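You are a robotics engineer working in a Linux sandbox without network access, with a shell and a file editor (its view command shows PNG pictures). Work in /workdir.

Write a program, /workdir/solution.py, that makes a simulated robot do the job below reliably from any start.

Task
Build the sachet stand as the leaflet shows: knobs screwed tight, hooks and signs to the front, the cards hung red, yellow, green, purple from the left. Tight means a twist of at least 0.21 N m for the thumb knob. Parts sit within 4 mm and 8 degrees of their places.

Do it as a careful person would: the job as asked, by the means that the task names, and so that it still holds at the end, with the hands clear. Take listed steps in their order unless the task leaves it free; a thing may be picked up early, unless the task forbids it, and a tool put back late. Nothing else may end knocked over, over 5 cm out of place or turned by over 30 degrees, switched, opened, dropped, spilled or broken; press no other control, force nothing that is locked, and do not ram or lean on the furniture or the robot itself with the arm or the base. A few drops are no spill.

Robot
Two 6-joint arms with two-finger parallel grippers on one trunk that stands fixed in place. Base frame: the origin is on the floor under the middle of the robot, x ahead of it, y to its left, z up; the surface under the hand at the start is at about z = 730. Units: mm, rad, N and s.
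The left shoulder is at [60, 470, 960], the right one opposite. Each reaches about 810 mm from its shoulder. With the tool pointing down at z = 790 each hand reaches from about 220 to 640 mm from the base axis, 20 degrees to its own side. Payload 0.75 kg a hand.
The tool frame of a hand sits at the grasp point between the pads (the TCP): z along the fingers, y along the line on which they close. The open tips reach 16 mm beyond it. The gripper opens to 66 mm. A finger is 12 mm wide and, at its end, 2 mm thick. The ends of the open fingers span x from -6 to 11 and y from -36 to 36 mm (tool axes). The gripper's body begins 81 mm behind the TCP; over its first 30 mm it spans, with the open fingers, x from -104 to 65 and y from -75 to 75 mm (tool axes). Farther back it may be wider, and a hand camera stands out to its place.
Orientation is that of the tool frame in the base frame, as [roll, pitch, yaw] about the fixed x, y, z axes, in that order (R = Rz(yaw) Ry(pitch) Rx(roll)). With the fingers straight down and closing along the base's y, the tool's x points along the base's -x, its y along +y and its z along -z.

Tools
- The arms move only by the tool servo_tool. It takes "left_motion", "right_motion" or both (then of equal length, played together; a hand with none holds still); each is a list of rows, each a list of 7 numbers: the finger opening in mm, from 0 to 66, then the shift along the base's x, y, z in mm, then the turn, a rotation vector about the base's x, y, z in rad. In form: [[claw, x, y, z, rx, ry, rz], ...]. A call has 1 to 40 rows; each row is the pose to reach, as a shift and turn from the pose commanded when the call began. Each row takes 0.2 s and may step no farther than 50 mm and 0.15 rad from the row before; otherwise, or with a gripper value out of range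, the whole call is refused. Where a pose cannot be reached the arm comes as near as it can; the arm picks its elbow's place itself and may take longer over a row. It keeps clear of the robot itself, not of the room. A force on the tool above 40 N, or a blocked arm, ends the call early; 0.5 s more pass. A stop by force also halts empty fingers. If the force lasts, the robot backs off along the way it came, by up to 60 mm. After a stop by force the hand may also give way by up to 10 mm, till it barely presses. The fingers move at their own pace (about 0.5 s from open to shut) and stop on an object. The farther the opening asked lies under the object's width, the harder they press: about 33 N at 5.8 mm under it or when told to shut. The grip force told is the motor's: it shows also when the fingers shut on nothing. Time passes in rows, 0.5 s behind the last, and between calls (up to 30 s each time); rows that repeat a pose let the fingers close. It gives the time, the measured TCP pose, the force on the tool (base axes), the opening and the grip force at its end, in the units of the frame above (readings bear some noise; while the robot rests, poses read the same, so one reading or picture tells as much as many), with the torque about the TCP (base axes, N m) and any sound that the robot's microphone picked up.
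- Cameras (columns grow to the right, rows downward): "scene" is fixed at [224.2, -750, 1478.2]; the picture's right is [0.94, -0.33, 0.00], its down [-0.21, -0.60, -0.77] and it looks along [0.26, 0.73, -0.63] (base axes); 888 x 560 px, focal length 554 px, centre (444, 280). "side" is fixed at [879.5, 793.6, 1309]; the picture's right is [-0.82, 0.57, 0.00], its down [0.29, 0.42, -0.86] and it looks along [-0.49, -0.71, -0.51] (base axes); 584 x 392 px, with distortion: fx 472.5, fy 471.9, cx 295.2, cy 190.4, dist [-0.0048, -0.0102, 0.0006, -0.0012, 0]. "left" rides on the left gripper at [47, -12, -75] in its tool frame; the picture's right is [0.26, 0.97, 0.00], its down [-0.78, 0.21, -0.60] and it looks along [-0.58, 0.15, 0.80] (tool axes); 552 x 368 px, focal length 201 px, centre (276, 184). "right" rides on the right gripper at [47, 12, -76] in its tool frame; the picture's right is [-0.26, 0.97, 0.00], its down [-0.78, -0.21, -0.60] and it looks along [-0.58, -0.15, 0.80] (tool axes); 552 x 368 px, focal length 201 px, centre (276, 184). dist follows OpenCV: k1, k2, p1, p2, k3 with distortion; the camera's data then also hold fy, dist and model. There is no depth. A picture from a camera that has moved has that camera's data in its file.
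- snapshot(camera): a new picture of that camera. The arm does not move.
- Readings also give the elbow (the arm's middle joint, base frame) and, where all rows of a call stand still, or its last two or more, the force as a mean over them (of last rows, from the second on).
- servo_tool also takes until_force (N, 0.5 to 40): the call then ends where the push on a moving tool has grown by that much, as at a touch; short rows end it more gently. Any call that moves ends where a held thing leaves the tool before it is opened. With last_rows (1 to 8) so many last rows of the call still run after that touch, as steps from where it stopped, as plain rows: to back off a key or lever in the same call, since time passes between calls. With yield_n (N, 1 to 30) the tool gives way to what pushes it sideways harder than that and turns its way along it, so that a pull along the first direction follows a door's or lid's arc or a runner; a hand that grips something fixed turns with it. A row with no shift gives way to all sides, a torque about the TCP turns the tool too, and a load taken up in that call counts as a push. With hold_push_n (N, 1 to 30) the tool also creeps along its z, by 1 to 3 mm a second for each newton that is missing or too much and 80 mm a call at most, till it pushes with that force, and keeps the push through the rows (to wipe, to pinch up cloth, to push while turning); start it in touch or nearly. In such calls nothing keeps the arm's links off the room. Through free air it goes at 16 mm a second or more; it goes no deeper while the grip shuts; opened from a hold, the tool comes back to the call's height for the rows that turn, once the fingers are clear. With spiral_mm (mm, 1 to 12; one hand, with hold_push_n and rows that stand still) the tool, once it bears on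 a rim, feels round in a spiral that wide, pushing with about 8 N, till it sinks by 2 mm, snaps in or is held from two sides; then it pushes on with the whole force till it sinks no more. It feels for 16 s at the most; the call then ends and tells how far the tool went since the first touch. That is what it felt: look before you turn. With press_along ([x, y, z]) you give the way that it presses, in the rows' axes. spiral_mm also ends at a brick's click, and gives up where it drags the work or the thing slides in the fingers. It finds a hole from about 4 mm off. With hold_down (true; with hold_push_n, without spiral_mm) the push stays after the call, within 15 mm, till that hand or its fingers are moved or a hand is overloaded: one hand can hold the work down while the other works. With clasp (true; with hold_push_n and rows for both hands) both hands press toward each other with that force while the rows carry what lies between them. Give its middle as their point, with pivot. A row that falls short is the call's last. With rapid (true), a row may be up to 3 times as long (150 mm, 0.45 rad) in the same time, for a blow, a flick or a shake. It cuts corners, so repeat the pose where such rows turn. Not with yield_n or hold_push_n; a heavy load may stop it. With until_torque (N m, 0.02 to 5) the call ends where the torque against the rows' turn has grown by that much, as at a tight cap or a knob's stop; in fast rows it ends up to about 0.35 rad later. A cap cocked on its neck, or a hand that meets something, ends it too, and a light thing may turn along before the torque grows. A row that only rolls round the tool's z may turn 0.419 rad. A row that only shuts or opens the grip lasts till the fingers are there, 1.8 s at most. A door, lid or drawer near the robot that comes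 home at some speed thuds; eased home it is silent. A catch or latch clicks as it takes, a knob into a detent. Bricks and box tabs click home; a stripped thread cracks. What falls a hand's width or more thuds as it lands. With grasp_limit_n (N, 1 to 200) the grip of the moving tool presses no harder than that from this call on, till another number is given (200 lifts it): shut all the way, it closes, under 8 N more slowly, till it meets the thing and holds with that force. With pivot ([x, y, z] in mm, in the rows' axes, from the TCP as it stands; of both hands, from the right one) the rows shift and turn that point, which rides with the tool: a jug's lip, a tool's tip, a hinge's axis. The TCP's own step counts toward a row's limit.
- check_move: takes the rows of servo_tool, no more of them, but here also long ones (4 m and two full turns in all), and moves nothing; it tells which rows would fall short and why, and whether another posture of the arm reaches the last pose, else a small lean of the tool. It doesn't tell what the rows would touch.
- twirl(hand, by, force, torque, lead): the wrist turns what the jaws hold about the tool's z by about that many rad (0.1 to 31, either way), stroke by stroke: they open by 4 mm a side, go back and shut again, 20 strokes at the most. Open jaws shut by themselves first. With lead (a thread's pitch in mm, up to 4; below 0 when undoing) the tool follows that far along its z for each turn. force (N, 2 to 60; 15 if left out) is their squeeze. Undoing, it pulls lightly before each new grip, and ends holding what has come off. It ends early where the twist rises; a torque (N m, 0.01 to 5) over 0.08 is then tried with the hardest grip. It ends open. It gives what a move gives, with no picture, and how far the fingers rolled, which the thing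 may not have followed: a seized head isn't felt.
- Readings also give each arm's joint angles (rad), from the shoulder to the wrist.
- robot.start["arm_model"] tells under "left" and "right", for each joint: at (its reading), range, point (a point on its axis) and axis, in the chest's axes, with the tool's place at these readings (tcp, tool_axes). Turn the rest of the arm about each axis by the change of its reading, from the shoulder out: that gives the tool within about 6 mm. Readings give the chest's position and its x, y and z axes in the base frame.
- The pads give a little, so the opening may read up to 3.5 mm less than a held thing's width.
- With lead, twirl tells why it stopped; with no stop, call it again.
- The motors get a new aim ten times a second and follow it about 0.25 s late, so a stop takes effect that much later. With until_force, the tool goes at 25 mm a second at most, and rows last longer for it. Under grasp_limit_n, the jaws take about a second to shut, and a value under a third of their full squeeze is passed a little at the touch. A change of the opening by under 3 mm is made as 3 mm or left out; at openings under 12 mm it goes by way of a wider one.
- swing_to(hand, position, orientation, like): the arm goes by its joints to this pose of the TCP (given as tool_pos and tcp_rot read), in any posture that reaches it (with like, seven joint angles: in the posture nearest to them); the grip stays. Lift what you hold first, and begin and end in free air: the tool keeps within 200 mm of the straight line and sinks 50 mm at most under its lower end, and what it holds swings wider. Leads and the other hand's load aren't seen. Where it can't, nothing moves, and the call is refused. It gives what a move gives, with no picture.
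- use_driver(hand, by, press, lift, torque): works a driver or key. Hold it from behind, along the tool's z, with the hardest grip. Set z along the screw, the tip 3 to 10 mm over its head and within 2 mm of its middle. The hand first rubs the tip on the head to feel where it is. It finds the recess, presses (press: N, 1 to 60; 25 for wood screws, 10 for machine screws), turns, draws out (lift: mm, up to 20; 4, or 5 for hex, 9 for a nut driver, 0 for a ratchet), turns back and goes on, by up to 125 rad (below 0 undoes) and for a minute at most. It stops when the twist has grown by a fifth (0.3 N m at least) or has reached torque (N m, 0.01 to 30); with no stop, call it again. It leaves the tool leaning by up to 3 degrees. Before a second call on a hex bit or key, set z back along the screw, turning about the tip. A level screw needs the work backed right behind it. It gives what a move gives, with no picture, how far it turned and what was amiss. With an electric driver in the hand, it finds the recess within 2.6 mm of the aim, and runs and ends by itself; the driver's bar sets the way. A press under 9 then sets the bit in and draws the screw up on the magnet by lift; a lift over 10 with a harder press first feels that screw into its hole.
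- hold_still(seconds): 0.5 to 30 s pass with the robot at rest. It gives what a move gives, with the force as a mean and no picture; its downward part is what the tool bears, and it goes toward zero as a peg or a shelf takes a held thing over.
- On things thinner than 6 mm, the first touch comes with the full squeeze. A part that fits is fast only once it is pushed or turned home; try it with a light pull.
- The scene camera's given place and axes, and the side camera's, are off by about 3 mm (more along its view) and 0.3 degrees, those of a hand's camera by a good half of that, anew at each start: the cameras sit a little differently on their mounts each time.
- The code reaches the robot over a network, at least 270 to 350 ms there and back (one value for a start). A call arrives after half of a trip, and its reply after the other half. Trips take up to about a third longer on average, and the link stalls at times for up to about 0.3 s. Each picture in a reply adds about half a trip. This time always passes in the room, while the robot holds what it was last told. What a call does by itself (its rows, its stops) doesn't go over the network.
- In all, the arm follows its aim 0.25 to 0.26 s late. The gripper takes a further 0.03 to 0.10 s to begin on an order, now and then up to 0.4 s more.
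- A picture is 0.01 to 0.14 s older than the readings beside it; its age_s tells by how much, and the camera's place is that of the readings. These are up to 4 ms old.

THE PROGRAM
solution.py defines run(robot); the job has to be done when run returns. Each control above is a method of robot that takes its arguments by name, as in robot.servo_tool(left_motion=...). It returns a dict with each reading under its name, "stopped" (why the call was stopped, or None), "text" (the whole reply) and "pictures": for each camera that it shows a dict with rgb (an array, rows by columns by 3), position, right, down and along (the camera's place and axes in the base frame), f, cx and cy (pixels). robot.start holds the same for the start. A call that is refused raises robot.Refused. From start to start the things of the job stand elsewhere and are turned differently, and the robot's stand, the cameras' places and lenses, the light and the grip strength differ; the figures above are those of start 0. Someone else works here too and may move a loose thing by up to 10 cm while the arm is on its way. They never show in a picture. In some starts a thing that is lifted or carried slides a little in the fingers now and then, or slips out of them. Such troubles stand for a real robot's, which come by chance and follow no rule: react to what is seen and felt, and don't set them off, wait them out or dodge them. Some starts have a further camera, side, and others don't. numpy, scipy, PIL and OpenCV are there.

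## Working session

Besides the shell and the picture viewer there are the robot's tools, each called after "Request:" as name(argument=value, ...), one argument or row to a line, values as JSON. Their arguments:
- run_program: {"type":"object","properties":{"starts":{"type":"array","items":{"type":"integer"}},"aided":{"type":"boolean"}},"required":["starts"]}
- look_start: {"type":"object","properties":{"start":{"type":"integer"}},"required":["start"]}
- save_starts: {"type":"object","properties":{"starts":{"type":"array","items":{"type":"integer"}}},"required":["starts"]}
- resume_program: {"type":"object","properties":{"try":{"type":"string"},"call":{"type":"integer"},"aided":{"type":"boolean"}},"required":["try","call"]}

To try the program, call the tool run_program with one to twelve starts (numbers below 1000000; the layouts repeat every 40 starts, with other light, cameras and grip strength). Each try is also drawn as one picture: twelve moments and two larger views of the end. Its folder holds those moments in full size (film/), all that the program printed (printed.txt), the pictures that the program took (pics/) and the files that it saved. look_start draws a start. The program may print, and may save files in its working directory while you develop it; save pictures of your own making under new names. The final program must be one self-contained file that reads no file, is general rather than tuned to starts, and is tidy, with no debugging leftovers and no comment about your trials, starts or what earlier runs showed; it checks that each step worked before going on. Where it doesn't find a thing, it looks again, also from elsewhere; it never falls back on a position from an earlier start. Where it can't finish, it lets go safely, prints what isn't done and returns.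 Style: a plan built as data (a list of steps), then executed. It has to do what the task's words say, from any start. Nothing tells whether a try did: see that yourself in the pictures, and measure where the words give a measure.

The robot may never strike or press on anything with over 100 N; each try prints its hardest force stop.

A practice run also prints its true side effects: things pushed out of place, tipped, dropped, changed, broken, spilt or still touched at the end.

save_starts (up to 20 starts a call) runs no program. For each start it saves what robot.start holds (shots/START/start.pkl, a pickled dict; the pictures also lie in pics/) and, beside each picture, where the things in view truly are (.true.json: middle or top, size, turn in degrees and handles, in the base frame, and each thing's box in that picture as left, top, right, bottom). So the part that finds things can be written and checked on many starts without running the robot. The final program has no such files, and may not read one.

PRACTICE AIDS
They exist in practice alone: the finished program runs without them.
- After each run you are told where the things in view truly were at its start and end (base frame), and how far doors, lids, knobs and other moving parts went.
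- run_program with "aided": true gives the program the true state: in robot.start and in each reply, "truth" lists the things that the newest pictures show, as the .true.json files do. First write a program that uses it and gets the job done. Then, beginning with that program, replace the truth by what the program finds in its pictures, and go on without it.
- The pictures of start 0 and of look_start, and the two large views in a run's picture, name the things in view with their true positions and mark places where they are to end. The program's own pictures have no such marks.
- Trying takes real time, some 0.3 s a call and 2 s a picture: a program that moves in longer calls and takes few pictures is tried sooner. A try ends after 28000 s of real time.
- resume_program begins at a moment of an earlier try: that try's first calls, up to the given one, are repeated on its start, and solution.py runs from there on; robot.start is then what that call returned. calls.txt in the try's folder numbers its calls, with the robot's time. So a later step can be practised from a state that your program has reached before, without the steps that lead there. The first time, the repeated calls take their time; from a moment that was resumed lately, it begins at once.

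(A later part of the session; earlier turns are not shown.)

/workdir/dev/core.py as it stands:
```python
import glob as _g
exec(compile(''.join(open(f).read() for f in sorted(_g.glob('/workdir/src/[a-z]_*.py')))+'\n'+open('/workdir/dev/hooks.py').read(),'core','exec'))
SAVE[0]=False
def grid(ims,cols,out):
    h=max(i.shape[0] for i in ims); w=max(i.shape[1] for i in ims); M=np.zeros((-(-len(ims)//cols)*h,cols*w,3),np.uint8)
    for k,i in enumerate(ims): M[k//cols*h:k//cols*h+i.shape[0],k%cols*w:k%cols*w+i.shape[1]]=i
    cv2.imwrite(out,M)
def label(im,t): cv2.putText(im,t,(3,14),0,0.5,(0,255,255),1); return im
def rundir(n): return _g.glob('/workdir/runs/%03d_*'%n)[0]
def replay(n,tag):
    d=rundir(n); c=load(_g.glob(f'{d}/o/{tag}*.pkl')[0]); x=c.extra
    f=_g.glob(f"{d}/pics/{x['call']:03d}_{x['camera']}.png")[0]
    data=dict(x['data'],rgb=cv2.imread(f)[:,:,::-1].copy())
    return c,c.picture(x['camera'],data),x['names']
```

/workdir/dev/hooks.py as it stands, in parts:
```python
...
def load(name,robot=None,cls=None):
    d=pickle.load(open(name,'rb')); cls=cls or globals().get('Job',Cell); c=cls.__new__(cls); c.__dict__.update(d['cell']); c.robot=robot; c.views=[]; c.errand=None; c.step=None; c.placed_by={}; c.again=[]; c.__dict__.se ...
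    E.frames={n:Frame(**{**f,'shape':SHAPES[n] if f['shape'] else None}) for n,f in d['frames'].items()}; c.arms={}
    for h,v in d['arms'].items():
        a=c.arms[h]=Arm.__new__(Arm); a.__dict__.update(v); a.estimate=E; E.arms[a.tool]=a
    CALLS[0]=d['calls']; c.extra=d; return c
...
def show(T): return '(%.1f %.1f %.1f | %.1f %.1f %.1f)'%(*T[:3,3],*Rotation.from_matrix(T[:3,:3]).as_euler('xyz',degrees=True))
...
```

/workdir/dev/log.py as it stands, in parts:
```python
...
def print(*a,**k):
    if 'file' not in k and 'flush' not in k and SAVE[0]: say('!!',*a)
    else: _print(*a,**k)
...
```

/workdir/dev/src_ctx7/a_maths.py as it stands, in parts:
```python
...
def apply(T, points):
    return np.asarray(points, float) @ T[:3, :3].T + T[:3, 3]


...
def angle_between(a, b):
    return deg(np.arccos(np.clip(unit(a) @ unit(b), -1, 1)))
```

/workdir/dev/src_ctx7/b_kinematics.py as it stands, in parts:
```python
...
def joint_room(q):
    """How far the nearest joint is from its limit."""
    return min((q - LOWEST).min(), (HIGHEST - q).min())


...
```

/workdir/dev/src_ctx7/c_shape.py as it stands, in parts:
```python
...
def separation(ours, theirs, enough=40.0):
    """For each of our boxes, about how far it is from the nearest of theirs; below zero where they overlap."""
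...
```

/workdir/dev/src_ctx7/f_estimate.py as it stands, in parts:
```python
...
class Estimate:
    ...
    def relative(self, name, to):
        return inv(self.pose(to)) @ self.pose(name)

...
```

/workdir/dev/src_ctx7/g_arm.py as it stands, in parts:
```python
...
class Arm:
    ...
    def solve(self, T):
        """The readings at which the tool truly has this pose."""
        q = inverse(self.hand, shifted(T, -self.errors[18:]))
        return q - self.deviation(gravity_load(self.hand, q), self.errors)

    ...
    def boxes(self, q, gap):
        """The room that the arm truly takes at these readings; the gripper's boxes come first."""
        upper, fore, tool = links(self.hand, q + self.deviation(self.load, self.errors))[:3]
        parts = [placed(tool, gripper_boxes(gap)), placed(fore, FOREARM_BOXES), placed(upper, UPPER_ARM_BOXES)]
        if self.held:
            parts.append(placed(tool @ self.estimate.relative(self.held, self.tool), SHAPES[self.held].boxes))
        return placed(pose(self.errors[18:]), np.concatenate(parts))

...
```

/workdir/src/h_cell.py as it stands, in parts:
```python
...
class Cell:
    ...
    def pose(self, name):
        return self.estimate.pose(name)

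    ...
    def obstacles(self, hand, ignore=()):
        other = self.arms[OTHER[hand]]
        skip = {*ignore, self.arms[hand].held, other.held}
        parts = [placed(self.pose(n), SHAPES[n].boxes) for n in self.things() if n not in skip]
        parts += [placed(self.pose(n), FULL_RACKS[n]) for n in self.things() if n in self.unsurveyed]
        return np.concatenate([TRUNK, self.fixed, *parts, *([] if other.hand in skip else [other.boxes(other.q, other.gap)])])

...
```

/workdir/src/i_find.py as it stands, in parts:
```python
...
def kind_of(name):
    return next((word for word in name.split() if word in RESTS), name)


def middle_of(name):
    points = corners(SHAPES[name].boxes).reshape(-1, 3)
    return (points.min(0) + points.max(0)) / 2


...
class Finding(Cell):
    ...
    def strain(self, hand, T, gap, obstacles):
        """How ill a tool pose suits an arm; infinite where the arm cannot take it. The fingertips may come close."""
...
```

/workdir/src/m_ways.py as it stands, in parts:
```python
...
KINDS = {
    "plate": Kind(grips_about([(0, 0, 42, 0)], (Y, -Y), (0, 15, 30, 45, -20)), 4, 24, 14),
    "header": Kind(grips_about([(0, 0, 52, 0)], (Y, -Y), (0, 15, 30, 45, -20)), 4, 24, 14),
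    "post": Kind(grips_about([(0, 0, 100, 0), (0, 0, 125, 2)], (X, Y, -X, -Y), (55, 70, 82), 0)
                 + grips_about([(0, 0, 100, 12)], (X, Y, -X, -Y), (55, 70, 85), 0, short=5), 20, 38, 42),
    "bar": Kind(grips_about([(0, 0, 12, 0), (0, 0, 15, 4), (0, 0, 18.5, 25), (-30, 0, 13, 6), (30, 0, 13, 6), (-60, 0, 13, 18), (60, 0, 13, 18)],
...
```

View /workdir/v/a.png

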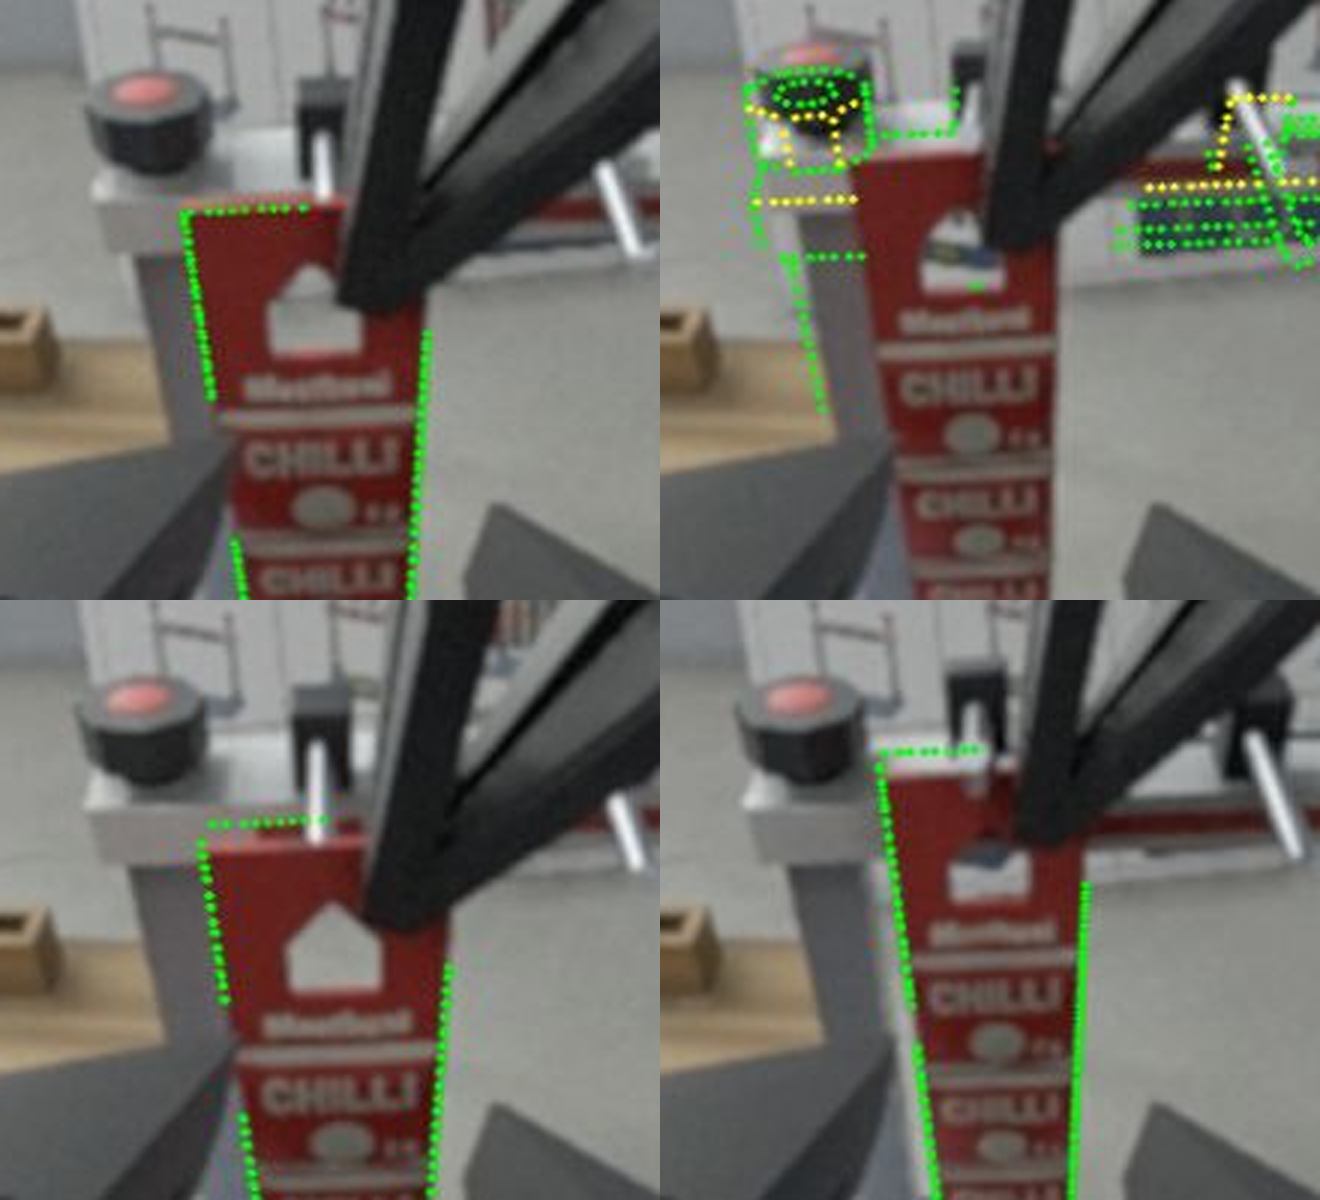

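```bash
cd /workdir; for s in 62 69 49; do echo "### $s"; grep -a "found hook\|found bar\|way hook" runs/044_start$s/log.txt | cut -c1-170 | uniq -f2 | head -14; done; echo "### 52"; sed -n '/== 13 /,$p' runs/044_start52/log.txt | grep -a -v "look \|decide" | cut -c1-190 | sed -n '1,60p'
```

```text
### 62
[555 1113]   way hook 1 23.9 [('left', 17, 42, 'bar', 93)]
[555 1113]   way hook 2 22.0 [('left', 3, 42, 'bar', 31), ('right', 2, 30, 'bar', 93)]
[555 1113]   way hook 3 17.2 [('left', 3, 42, 'bar', 31), ('right', 2, 30, 'bar', 93)]
[555 1113]   way hook 4 inf []
[584 1178]   way hook 3 3.0 [('right', 1, 15, 'bar', 93)]
[619 1250]   way hook 1 14.7 [('left', 5, 0, 'left tray', 114), ('left', 3, 42, 'bar', 31)]
[619 1250]   way hook 2 8.6 [('left', 3, 42, 'bar', 31)]
[619 1250]   way hook 4 inf []
[656 1332]   way hook 1 14.3 [('left', 5, 0, 'left tray', 114), ('left', 1, 15, 'bar', -31)]
[656 1332]   way hook 4 inf []
[682 1387]   way hook 1 4.6 [('left', 3, 42, 'bar', -31)]
[723 1465]   way hook 4 inf []
### 69
[559 1160]   way hook 1 inf []
[559 1160]   way hook 2 15.6 [('left', 5, 0, 'bar', -31), ('right', 3, 42, 'bar', 93)]
[559 1160]   way hook 3 15.5 [('left', 0, 0, 'bar', -31), ('right', 3, 42, 'bar', 93)]
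[559 1160]   way hook 4 15.6 [('left', 0, 0, 'bar', -31), ('right', 3, 42, 'bar', 93)]
[589 1224]   way hook 3 4.0 [('right', 2, 30, 'bar', 93)]
[619 1288]   way hook 1 inf []
[619 1288]   way hook 2 15.7 [('left', 5, 0, 'bar', -93), ('left', 2, 30, 'bar', 31)]
[619 1288]   way hook 4 15.0 [('left', 1, 15, 'bar', 31)]
[655 1370]   way hook 1 inf []
[655 1370]   way hook 2 1.0 [('left', 5, 0, 'bar', -31)]
[694 1453]   way hook 1 inf []
### 49
[603 1221]   way hook 1 36.3 [('left', 16, 25, 'bar', -93), ('right', 1, 15, 'bar', 93)]
[603 1221]   way hook 2 16.8 [('left', 3, 42, 'bar', -93), ('right', 1, 15, 'bar', 93)]
[603 1221]   way hook 3 16.8 [('left', 3, 42, 'bar', -93), ('right', 1, 15, 'bar', 93)]
[603 1221]   way hook 4 34.2 [('left', 16, 25, 'bar', -93), ('right', 1, 15, 'bar', 93)]
[609 1227]   way hook 3 17.2 [('left', 2, 30, 'bar', -93), ('right', 1, 15, 'bar', 93)]
[639 1294]   way hook 3 2.8 [('right', 1, 15, 'bar', 93)]
[679 1373]   way hook 1 36.4 [('left', 16, 25, 'bar', -93), ('right', 1, 15, 'bar', 31)]
[679 1373]   way hook 2 16.8 [('left', 3, 42, 'bar', -93), ('right', 1, 15, 'bar', 31)]
[679 1373]   way hook 4 30.8 [('left', 14, 44, 'bar', 31)]
[717 1457]   way hook 2 3.3 [('right', 1, 15, 'bar', 31)]
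[757 1542]   way hook 1 33.5 [('left', 16, 25, 'bar', -31)]
[757 1542]   way hook 4 26.5 [('left', 14, 44, 'bar', -31)]
[798 1624]   way hook 1 14.6 [('left', 0, 0, 'left tray', 66), ('left', 3, 42, 'bar', -93)]
[826 1685]   way hook 1 4.8 [('left', 3, 42, 'bar', -93)]
### 52
[653 1332] == 13 put a hook into hole 3
[654 1332]   way hook 2 17.1 [('left', 3, 42, 'bar', -31), ('right', 1, 15, 'bar', 31)]
[654 1332]   way hook 3 17.1 [('left', 3, 42, 'bar', -31), ('right', 1, 15, 'bar', 31)]
[654 1332]   way hook 4 17.4 [('left', 0, 0, 'bar', -93), ('right', 3, 42, 'bar', 31)]
[658 1354]   verify hook 3 1.9 moved 0.4 0.4 -0.0 est [372. 225. 754.] y-87 t1 truth d[ 4.7  0.5 -0.6] y-87 t5
[664 1364] took hook 3 (397.5 226.8 768.0 | 179.4 -43.7 3.2) gap 13.8 sq 33 F [-0. -1.  0.]
[666 1368] lifted (396.7 228.1 802.2 | 179.3 -43.7 3.4) gap 13.8 sq 33 F [ 1. -2. -2.]
[669 1382]   witness far 160 tilt 77 toward 119 vs own 86 closing 146
[671 1382]   held hook 3 in tool -27.8 0.5 -8.0 | y-91 t3 truth d[ 6.5  2.2 -1.8] y-91 t2 | ref  d[4.3 1.  0.2] y-91 t0
[676 1389] SHIFTED hook 3
[676 1389]   held hook 3 in tool -27.5 -0.2 -5.9 | y-93 t4 truth d[ 4.6  1.1 -0.8] y-92 t3 | ref  d[4.5 0.8 0.2] y-91 t0
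[681 1395]   held hook 3 in tool -28.2 -0.2 -6.0 | y-92 t3 truth d[4.9 0.4 0.2] y-91 t5 | ref  d[4.6 0.8 0.1] y-91 t0
[684 1402] hover [-0.6 0.8 4.5 | -0.4 1.9 -0.0] sd 0.6 1.0 1.1 Fz 1
[685 1408] feel_in [-0.1 0.8 -9.9 | 0.1 2.4 -0.0] sd 1.0 1.3 1.5 Fz 11
[686 1411] push_home [0.3 1.4 -10.3 | 0.7 0.1 -0.3] sd 1.2 1.6 1.9 Fz 22
[689 1412]   held hook 3 in tool -28.2 -0.3 -4.8 | y-92 t1 truth d[4.6 0.9 1. ] y-92 t3 | ref  d[4.8 0.7 0.1] y-91 t0
[693 1417]   verify hook 3 3.8 moved -0.1 -0.2 1.0 est [308. -22. 954.] y-93 t4 truth d[5.1 0.1 0.2] y-91 t4
[693 1417] seated hook 3 0.0 0.8 1.3 est [308. -22. 954.] y-93 t5 truth d[5.  0.1 0.3] y-91 t4
[693 1417]   way hook 3 1.0 [('right', 0, 0, 'bar', 31)]
[697 1436]   verify hook 3 3.1 moved 0.3 -0.9 0.0 est [308. -23. 954.] y-93 t5 truth d[4.7 1.2 0.3] y-91 t4
[705 1450] took hook 3 (334.4 -24.8 969.8 | -179.8 -4.8 -2.3) gap 13.9 sq 33 F [-4. -8. -0.]
[707 1453] lifted (332.0 -26.4 1005.1 | 179.9 -4.6 -2.4) gap 13.9 sq 33 F [-4. -7. -5.]
[710 1464]   witness far 230 tilt 75 toward -60 vs own 94 closing 34
[712 1464]   held hook 3 in tool -28.0 0.2 12.9 | y-91 t4 truth d[4.7 2.5 0.5] y-91 t4 | ref  d[3.3 2.2 0.1] y-91 t0
[717 1470]   held hook 3 in tool -28.2 0.2 12.9 | y-91 t4 truth d[ 4.1  2.4 -0. ] y-91 t4 | ref  d[3.2 2.4 0. ] y-91 t0
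[722 1477]   held hook 3 in tool -28.2 0.2 12.9 | y-92 t5 truth d[ 4.6  2.9 -0. ] y-91 t4 | ref  d[ 3.2  2.6 -0. ] y-91 t0
[725 1483] hover [0.2 -0.2 4.2 | -3.5 2.9 0.0] sd 0.5 0.5 0.5 Fz 3
[726 1489] feel_in [0.1 -1.4 -11.2 | -3.7 2.4 0.1] sd 0.9 1.0 1.0 Fz 13
[727 1492] push_home [0.5 -1.2 -11.9 | 0.2 -0.2 0.2] sd 1.4 1.3 1.2 Fz 20
[730 1494]   held hook 3 in tool -28.4 0.2 13.2 | y-91 t1 truth d[3.4 3.5 0. ] y-91 t0 | ref  d[ 2.3  2.9 -0. ] y-91 t0
[734 1499]   verify hook 3 4.8 moved -0.1 -0.1 0.5 est [308. -87. 954.] y-92 t3 truth d[ 4.3  2.8 -0. ] y-92 t3
[734 1499] seated hook 3 -0.0 0.3 0.6 est [308. -87. 954.] y-92 t3 truth d[ 4.3  2.8 -0.1] y-92 t3
[734 1499] == 14 put a hook into hole 2
[735 1499]   way hook 2 4.2 [('left', 3, 42, 'bar', -31)]
[735 1499]   way hook 4 7.6 [('left', 2, 30, 'bar', -31)]
[738 1516]   <servo_tool> left hand out of reach, approached as far as the arm can: row 17 (row 17: the arm would meet the robot's body; short by 38.0 mm and 0.105 rad)
[739 1516]   verify hook 2 2.0 moved 0.1 -0.2 0.0 est [369. 272. 754.] y-87 t2 truth d[ 4.5  1.3 -0.6] y-87 t5
[740 1518]   <servo_tool> left hand out of reach, approached as far as the arm can: row 4 (row 4: the arm would meet the robot's body; short by 4.0 mm and 0.0 rad)
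[742 1521]   <servo_tool> left hand out of reach, approached as far as the arm can: row 7 (row 7: the arm would meet the robot's body; short by 12.0 mm and 0.035 rad)
[743 1523]   <servo_tool> left hand out of reach, approached as far as the arm can: row 9 (row 9: the arm would meet the robot's body; short by 8.0 mm and 0.017 rad)
[744 1526]   <servo_tool> left hand out of reach, approached as far as the arm can: row 11 (row 11: the arm would meet the robot's body; short by 4.0 mm and 0.0 rad)
[746 1534]   <servo_tool> left hand out of reach, approached as far as the arm can: row 17 (row 17: the arm would meet the robot's body; short by 10.0 mm and 0.017 rad)
[747 1538]   <servo_tool> left hand out of reach, approached as far as the arm can: row 17 (row 17: the arm would meet the robot's body; short by 10.0 mm and 0.017 rad)
[748 1540] !! put a hook into hole 2: the hook 2 is not between the fingers
[755 1550] REFOUND hook 2 left tray est [370. 273. 753.] y-88 t2 truth d[ 4.3 -0.   0. ] y-87 t5
[756 1550]   way hook 2 14.1 [('left', 3, 42, 'bar', -31)]
[758 1557]   verify hook 2 2.1 moved 0.3 0.7 0.3 est [370. 274. 753.] y-88 t3 truth d[ 4.  -0.7 -0.1] y-87 t5
[763 1576]   <servo_tool> left hand out of reach, approached as far as the arm can: row 19 (row 19: the arm would meet the robot's body; short by 9.0 mm and 0.017 rad)
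[764 1580]   <servo_tool> left hand out of reach, approached as far as the arm can: row 16 (row 16: the arm would meet the robot's body; short by 4.0 mm and 0.017 rad)
[765 1584]   <servo_tool> left hand out of reach, approached as far as the arm can: row 19 (row 19: the arm would meet the robot's body; short by 9.0 mm and 0.017 rad)
[766 1589]   <servo_tool> left hand out of reach, approached as far as the arm can: row 21 (row 21: the arm would meet the robot's body; short by 6.0 mm and 0.017 rad)
[767 1591] !! put a hook into hole 2: the hook 2 is not between the fingers
[774 1601] REFOUND hook 2 left tray est [370. 273. 753.] y-88 t3 truth d[ 4.1 -0.1 -0.1] y-87 t5
[775 1601]   way hook 2 14.2 [('left', 0, 0, 'left tray', 66), ('left', 3, 42, 'bar', -31)]
[777 1609]   verify hook 2 0.0 moved 0.1 0.2 -0.0 est [370. 273. 753.] y-88 t3 truth d[ 4.  -0.3 -0.1] y-87 t5
[786 1650] !! put a hook into hole 2: the hook 2 is not between the fingers
[793 1659] REFOUND hook 2 left tray est [370. 273. 753.] y-88 t3 truth d[ 4.  -0.1 -0.1] y-87 t5
[794 1659]   way hook 2 13.7 [('left', 2, 30, 'bar', -31)]
[796 1665] SHIFTED hook 2
[796 1665]   verify hook 2 1.5 moved -0.8 2.2 -0.1 est [369. 274. 753.] y-85 t3 truth d[ 4.7 -0.7 -0. ] y-87 t5
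```

```bash
cd /workdir; for s in 44 45; do echo "### $s"; grep -a "found bar\|edge" runs/044_start$s/log.txt | cut -c1-170; sed -n '/== 7 /,$p' runs/044_start$s/log.txt | grep -a -v "look \|decide" | cut -c1-190 | head -32; done; cat src/c_shape.py | sed -n '1,200p' | grep -n "def loop" -A22
```

```text
### 44
[213 487] == 7 lay the cross bar on the posts
[214 487]   way bar inf []
[214 487] !! lay the cross bar on the posts: no hand can take the bar to its place
[219 492]   way bar inf []
[219 492] !! lay the cross bar on the posts: no hand can take the bar to its place
[224 498]   way bar inf []
[224 498] !! lay the cross bar on the posts: no hand can take the bar to its place
[229 503]   way bar inf []
[229 503] !! lay the cross bar on the posts: no hand can take the bar to its place
[234 508]   way bar inf []
[234 508] !! lay the cross bar on the posts: no hand can take the bar to its place
[239 513]   way bar inf []
[239 513] !! lay the cross bar on the posts: no hand can take the bar to its place
[244 518]   way bar inf []
[244 518] !! lay the cross bar on the posts: no hand can take the bar to its place
[249 524]   way bar inf []
[249 524] !! lay the cross bar on the posts: no hand can take the bar to its place
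[254 529]   way bar inf []
[254 529] !! lay the cross bar on the posts: no hand can take the bar to its place
[259 534]   way bar inf []
[259 534] !! lay the cross bar on the posts: no hand can take the bar to its place
[264 539]   way bar inf []
[264 539] !! lay the cross bar on the posts: no hand can take the bar to its place
[269 544]   way bar inf []
[269 544] !! lay the cross bar on the posts: no hand can take the bar to its place
### 45
[263 574] == 7 lay the cross bar on the posts
[264 574]   way bar 30.1 [('left', 80, 34, 'foot', 0)]
[268 604]   verify bar 6.0 moved 0.4 -0.4 0.0 est [493. 277. 745.] y76 t0 truth d[-0.5  4.3  0.2] y77 t0
[273 614] took bar (478.3 213.5 754.4 | -179.9 -34.4 76.0) gap 33.3 sq 33 F [-8.  9.  1.]
[274 616] lifted (477.5 212.5 776.0 | -179.8 -34.3 76.0) gap 33.3 sq 33 F [ 8. -8. -4.]
[279 631]   held bar in tool 48.9 -0.4 45.2 | y-92 t3 truth d[-0.8  3.9 -0.9] y-91 t3 | ref  d[ 2.7  4.6 -0. ] y-91 t0
[283 639]   held bar in tool 48.7 -0.3 45.6 | y-92 t4 truth d[2.3 4.1 2.1] y-91 t3 | ref  d[ 2.7  4.6 -0. ] y-91 t0
[286 643]   held bar in tool 48.6 -0.3 45.8 | y-92 t3 truth d[2.7 3.6 2.5] y-91 t3 | ref  d[ 2.7  4.6 -0. ] y-91 t0
[289 649] hover [0.1 -0.8 7.5 | -0.9 3.0 0.0] sd 1.3 0.8 2.1 Fz -4
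[290 656] feel_in [-7.4 -2.2 -18.7 | -0.9 5.1 -0.2] sd 1.7 1.2 2.7 Fz 5
[292 656] SHIFTED bar
[292 656]   held bar in tool 51.6 -0.2 41.2 | y-92 t1 truth d[ 1.4  3.6 -0.1] y-91 t1 | ref  d[ 2.6  4.7 -0. ] y-91 t0
[296 660]   held bar in tool 51.3 -0.2 41.8 | y-92 t3 truth d[0.8 6.  0.5] y-91 t3 | ref  d[ 2.6  4.9 -0. ] y-91 t0
[300 668]   held bar in tool 51.2 -0.1 42.0 | y-92 t3 truth d[2.5 4.9 0.9] y-92 t3 | ref  d[ 2.6  4.9 -0. ] y-91 t0
[302 670]   held bar in tool 51.1 -0.1 42.3 | y-92 t3 truth d[3.  5.  1.5] y-91 t3 | ref  d[ 2.6  4.9 -0. ] y-91 t0
[302 670] hover [-0.1 -0.7 4.3 | -0.3 3.0 -0.3] sd 1.0 1.1 2.5 Fz -3
[303 678] feel_in [-7.6 -4.3 -16.7 | -0.6 5.2 -0.9] sd 1.5 1.3 2.9 Fz -4
[305 678] SHIFTED bar
[305 678]   held bar in tool 53.7 -0.0 37.4 | y-93 t1 truth d[2.1 4.6 0.3] y-92 t0 | ref  d[ 2.6  4.9 -0. ] y-91 t0
[305 678] !! lay the cross bar on the posts: the left arm cannot go straight there
[307 682] lifted (345.2 -89.4 996.9 | -179.9 -25.4 -92.7) gap 33.3 sq 33 F [ 5. -8.  2.]
[311 683] !! lay the cross bar on the posts: the left arm does not reach there
[316 688] !! lay the cross bar on the posts: the left arm does not reach there
[318 693] lifted (344.5 -89.5 1003.5 | 179.7 -25.3 -92.1) gap 33.3 sq 33 F [  9. -16.   2.]
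[322 694] !! lay the cross bar on the posts: the left arm does not reach there
[327 698] !! lay the cross bar on the posts: the left arm does not reach there
[329 704] lifted (342.1 -85.1 996.9 | 178.3 -23.4 -91.4) gap 33.3 sq 33 F [  9. -15.   2.]
[333 705] !! lay the cross bar on the posts: the left arm does not reach there
[335 710] lifted (340.9 -82.6 1000.3 | 177.8 -22.9 -90.9) gap 33.3 sq 34 F [-4.  7. -6.]
[339 711] !! lay the cross bar on the posts: the left arm does not reach there
[340 714] !! lay the cross bar on the posts: the left arm cannot go straight there
[341 716] !! lay the cross bar on the posts: the left arm cannot go straight there
93:    def loop(self, outline, z, material, T=np.eye(4), inside=True, weight=1.0):
94-        """The rim of a hole or of a printed patch; the material lies inside it or around it."""
95-        points = apply(T, np.c_[outline, np.full(len(outline), z)])
96-        for a, b in zip(points, np.roll(points, -1, 0)):
97-            across = unit(np.cross(T[:3, 2], b - a))
98-            across = across * (across @ (points.mean(0) - a)) * (2 if inside else -2)
99-            self.edge(a, b, across, across, material, weight=weight)
100-        return self
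101-
102-    def rod(self, a, b, radius, material="any", weight=1.0, solid=True):
103-        for side in (radius, -radius):
104-            self.edge(a, b, np.zeros(3), np.zeros(3), material, side, weight)
105-        if solid:
106-            axis = unit(np.subtract(b, a))
107-            side = unit(np.cross(axis, X if abs(axis[0]) < 0.9 else Y))
108-            T = pose(a, np.c_[side, np.cross(axis, side), axis])
109-            self.prism(ring(0, 0, radius, 6), 0, norm(np.subtract(b, a)), None, T)
110-        return self
111-
112-    def turned_to(self, eye):
113-        """The spots that face an eye in the shape's frame."""
114-        normals = self.spots[:, 3:6]
115-        return self.spots[(unit(eye - self.spots[:, :3]) * normals).sum(1) >= 0.3 * norm(normals, axis=1)]
```

```bash
cd /workdir; cat > dev/t1.py <<'E'
from core import *
ims=[]
for s,tag,name in ((62,'s14','hook 4'),(69,'s14','hook 1'),(44,'s06','bar')):
    c=load(f'/workdir/runs/044_start{s}/{tag}.pkl'); T=c.pose(name)
    print(s,name,show(T),apply(T,middle_of(name)).round(1),c.estimate.frames[name].parent,'on tray',show(c.estimate.relative(name,'left tray')),'foot',show(c.pose('foot')))
    kind=KINDS[kind_of(name)]; hand='left'; arm=c.arms[hand]; obs=c.obstacles(hand,[name,'right'])
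    for n,g in enumerate(kind.grips):
        tool=T@g.pose; q=arm.solve(tool)
        if tool[2,2]<-0.3 and joint_room(q)>-0.2:
            room=separation(arm.boxes(q,kind.opening),obs); i,j=np.unravel_index(room.argmin(),room.shape) if room.ndim==2 else (room.argmin(),0)
            print('  ',n,'tilt %.0f'%angle_between(tool[:3,2],-Z),'jr %.2f q2 %.2f'%(joint_room(q),q[2]),'room %.1f box %d'%(room.min(),i),'strain %.1f'%c.strain(hand,tool,kind.opening,obs))
E
cd dev; python3 t1.py | head -90; cd ..; ./O 44 62 0.8 2 25:view 22:view; ls runs/044_start69/o | grep view | head -40 | tr '\n' ' '
```

```text
62 hook 4 (462.3 246.8 740.6 | -174.3 77.0 75.1) [432.1 254.9 740.6] left tray on tray (149.5 -151.1 11.2 | -174.0 77.1 168.9) foot (368.9 14.7 730.1 | -0.2 -0.0 -91.3)
   14 tilt 59 jr 0.09 q2 1.11 room -29.1 box 12 strain inf
   17 tilt 61 jr 0.08 q2 1.10 room -28.0 box 10 strain inf
69 hook 1 (316.3 371.1 745.9 | -77.1 -79.4 171.9) [347.  370.8 751.6] left tray on tray (-9.2 -197.9 16.4 | -77.1 -79.5 -94.2) foot (283.1 10.7 730.1 | -0.1 -0.0 -86.8)
   11 tilt 63 jr -0.01 q2 1.85 room -30.4 box 13 strain inf
   12 tilt 47 jr 0.02 q2 2.05 room 3.0 box 5 strain inf
   18 tilt 63 jr 0.37 q2 1.83 room -33.9 box 13 strain inf
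   19 tilt 45 jr 0.60 q2 2.06 room -0.4 box 13 strain inf
44 bar (636.7 270.1 734.3 | -14.8 -0.0 -89.0) [638.4 270.2 741.1] None on tray (-98.2 53.7 4.3 | -14.8 -0.0 -0.0) foot (366.5 -185.5 730.1 | -0.0 0.1 -92.4)
0010_view 0.jpg 0010_view 0.pkl 0013_view 1.jpg 0013_view 1.pkl 0015_view 2.jpg 0015_view 2.pkl 0019_view 3.jpg 0019_view 3.pkl 0021_view 0.jpg 0021_view 0.pkl 0023_view 1.jpg 0023_view 1.pkl 0025_view 2.jpg 0025_view 2.pkl 0027_view 3.jpg 0027_view 3.pkl 0029_view 0.jpg 0029_view 0.pkl 0031_view 1.jpg 0031_view 1.pkl 0038_view 0.jpg 0038_view 0.pkl 0040_view 1.jpg 0040_view 1.pkl 0042_view 2.jpg 0042_view 2.pkl 0044_view 3.jpg 0044_view 3.pkl 0046_view 0.jpg 0046_view 0.pkl 0049_view 1.jpg 0049_view 1.pkl 0052_view 2.jpg 0052_view 2.pkl 0059_view 0.jpg 0059_view 0.pkl 0061_view 1.jpg 0061_view 1.pkl 0065_view 2.jpg 0065_view 2.pkl 
```

```bash
cd /workdir; ls; wc -c src/*
```

```text
G
L
O
build.py
dev
mont.py
pics
runs
shots
solution.py
src
start0
summ.py
v
  2273 src/a_maths.py
  3357 src/b_kinematics.py
  6861 src/c_shape.py
  6491 src/d_parts.py
  5828 src/e_picture.py
 18210 src/f_estimate.py
  7977 src/g_arm.py
 14649 src/h_cell.py
 22685 src/i_find.py
  3342 src/j_hands.py
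 12380 src/k_foot.py
 12000 src/l_seat.py
  5585 src/m_ways.py
  2116 src/n_bar.py
  3141 src/o_knobs.py
  2810 src/p_cards.py
 10046 src/z_job.py
139751 total
```

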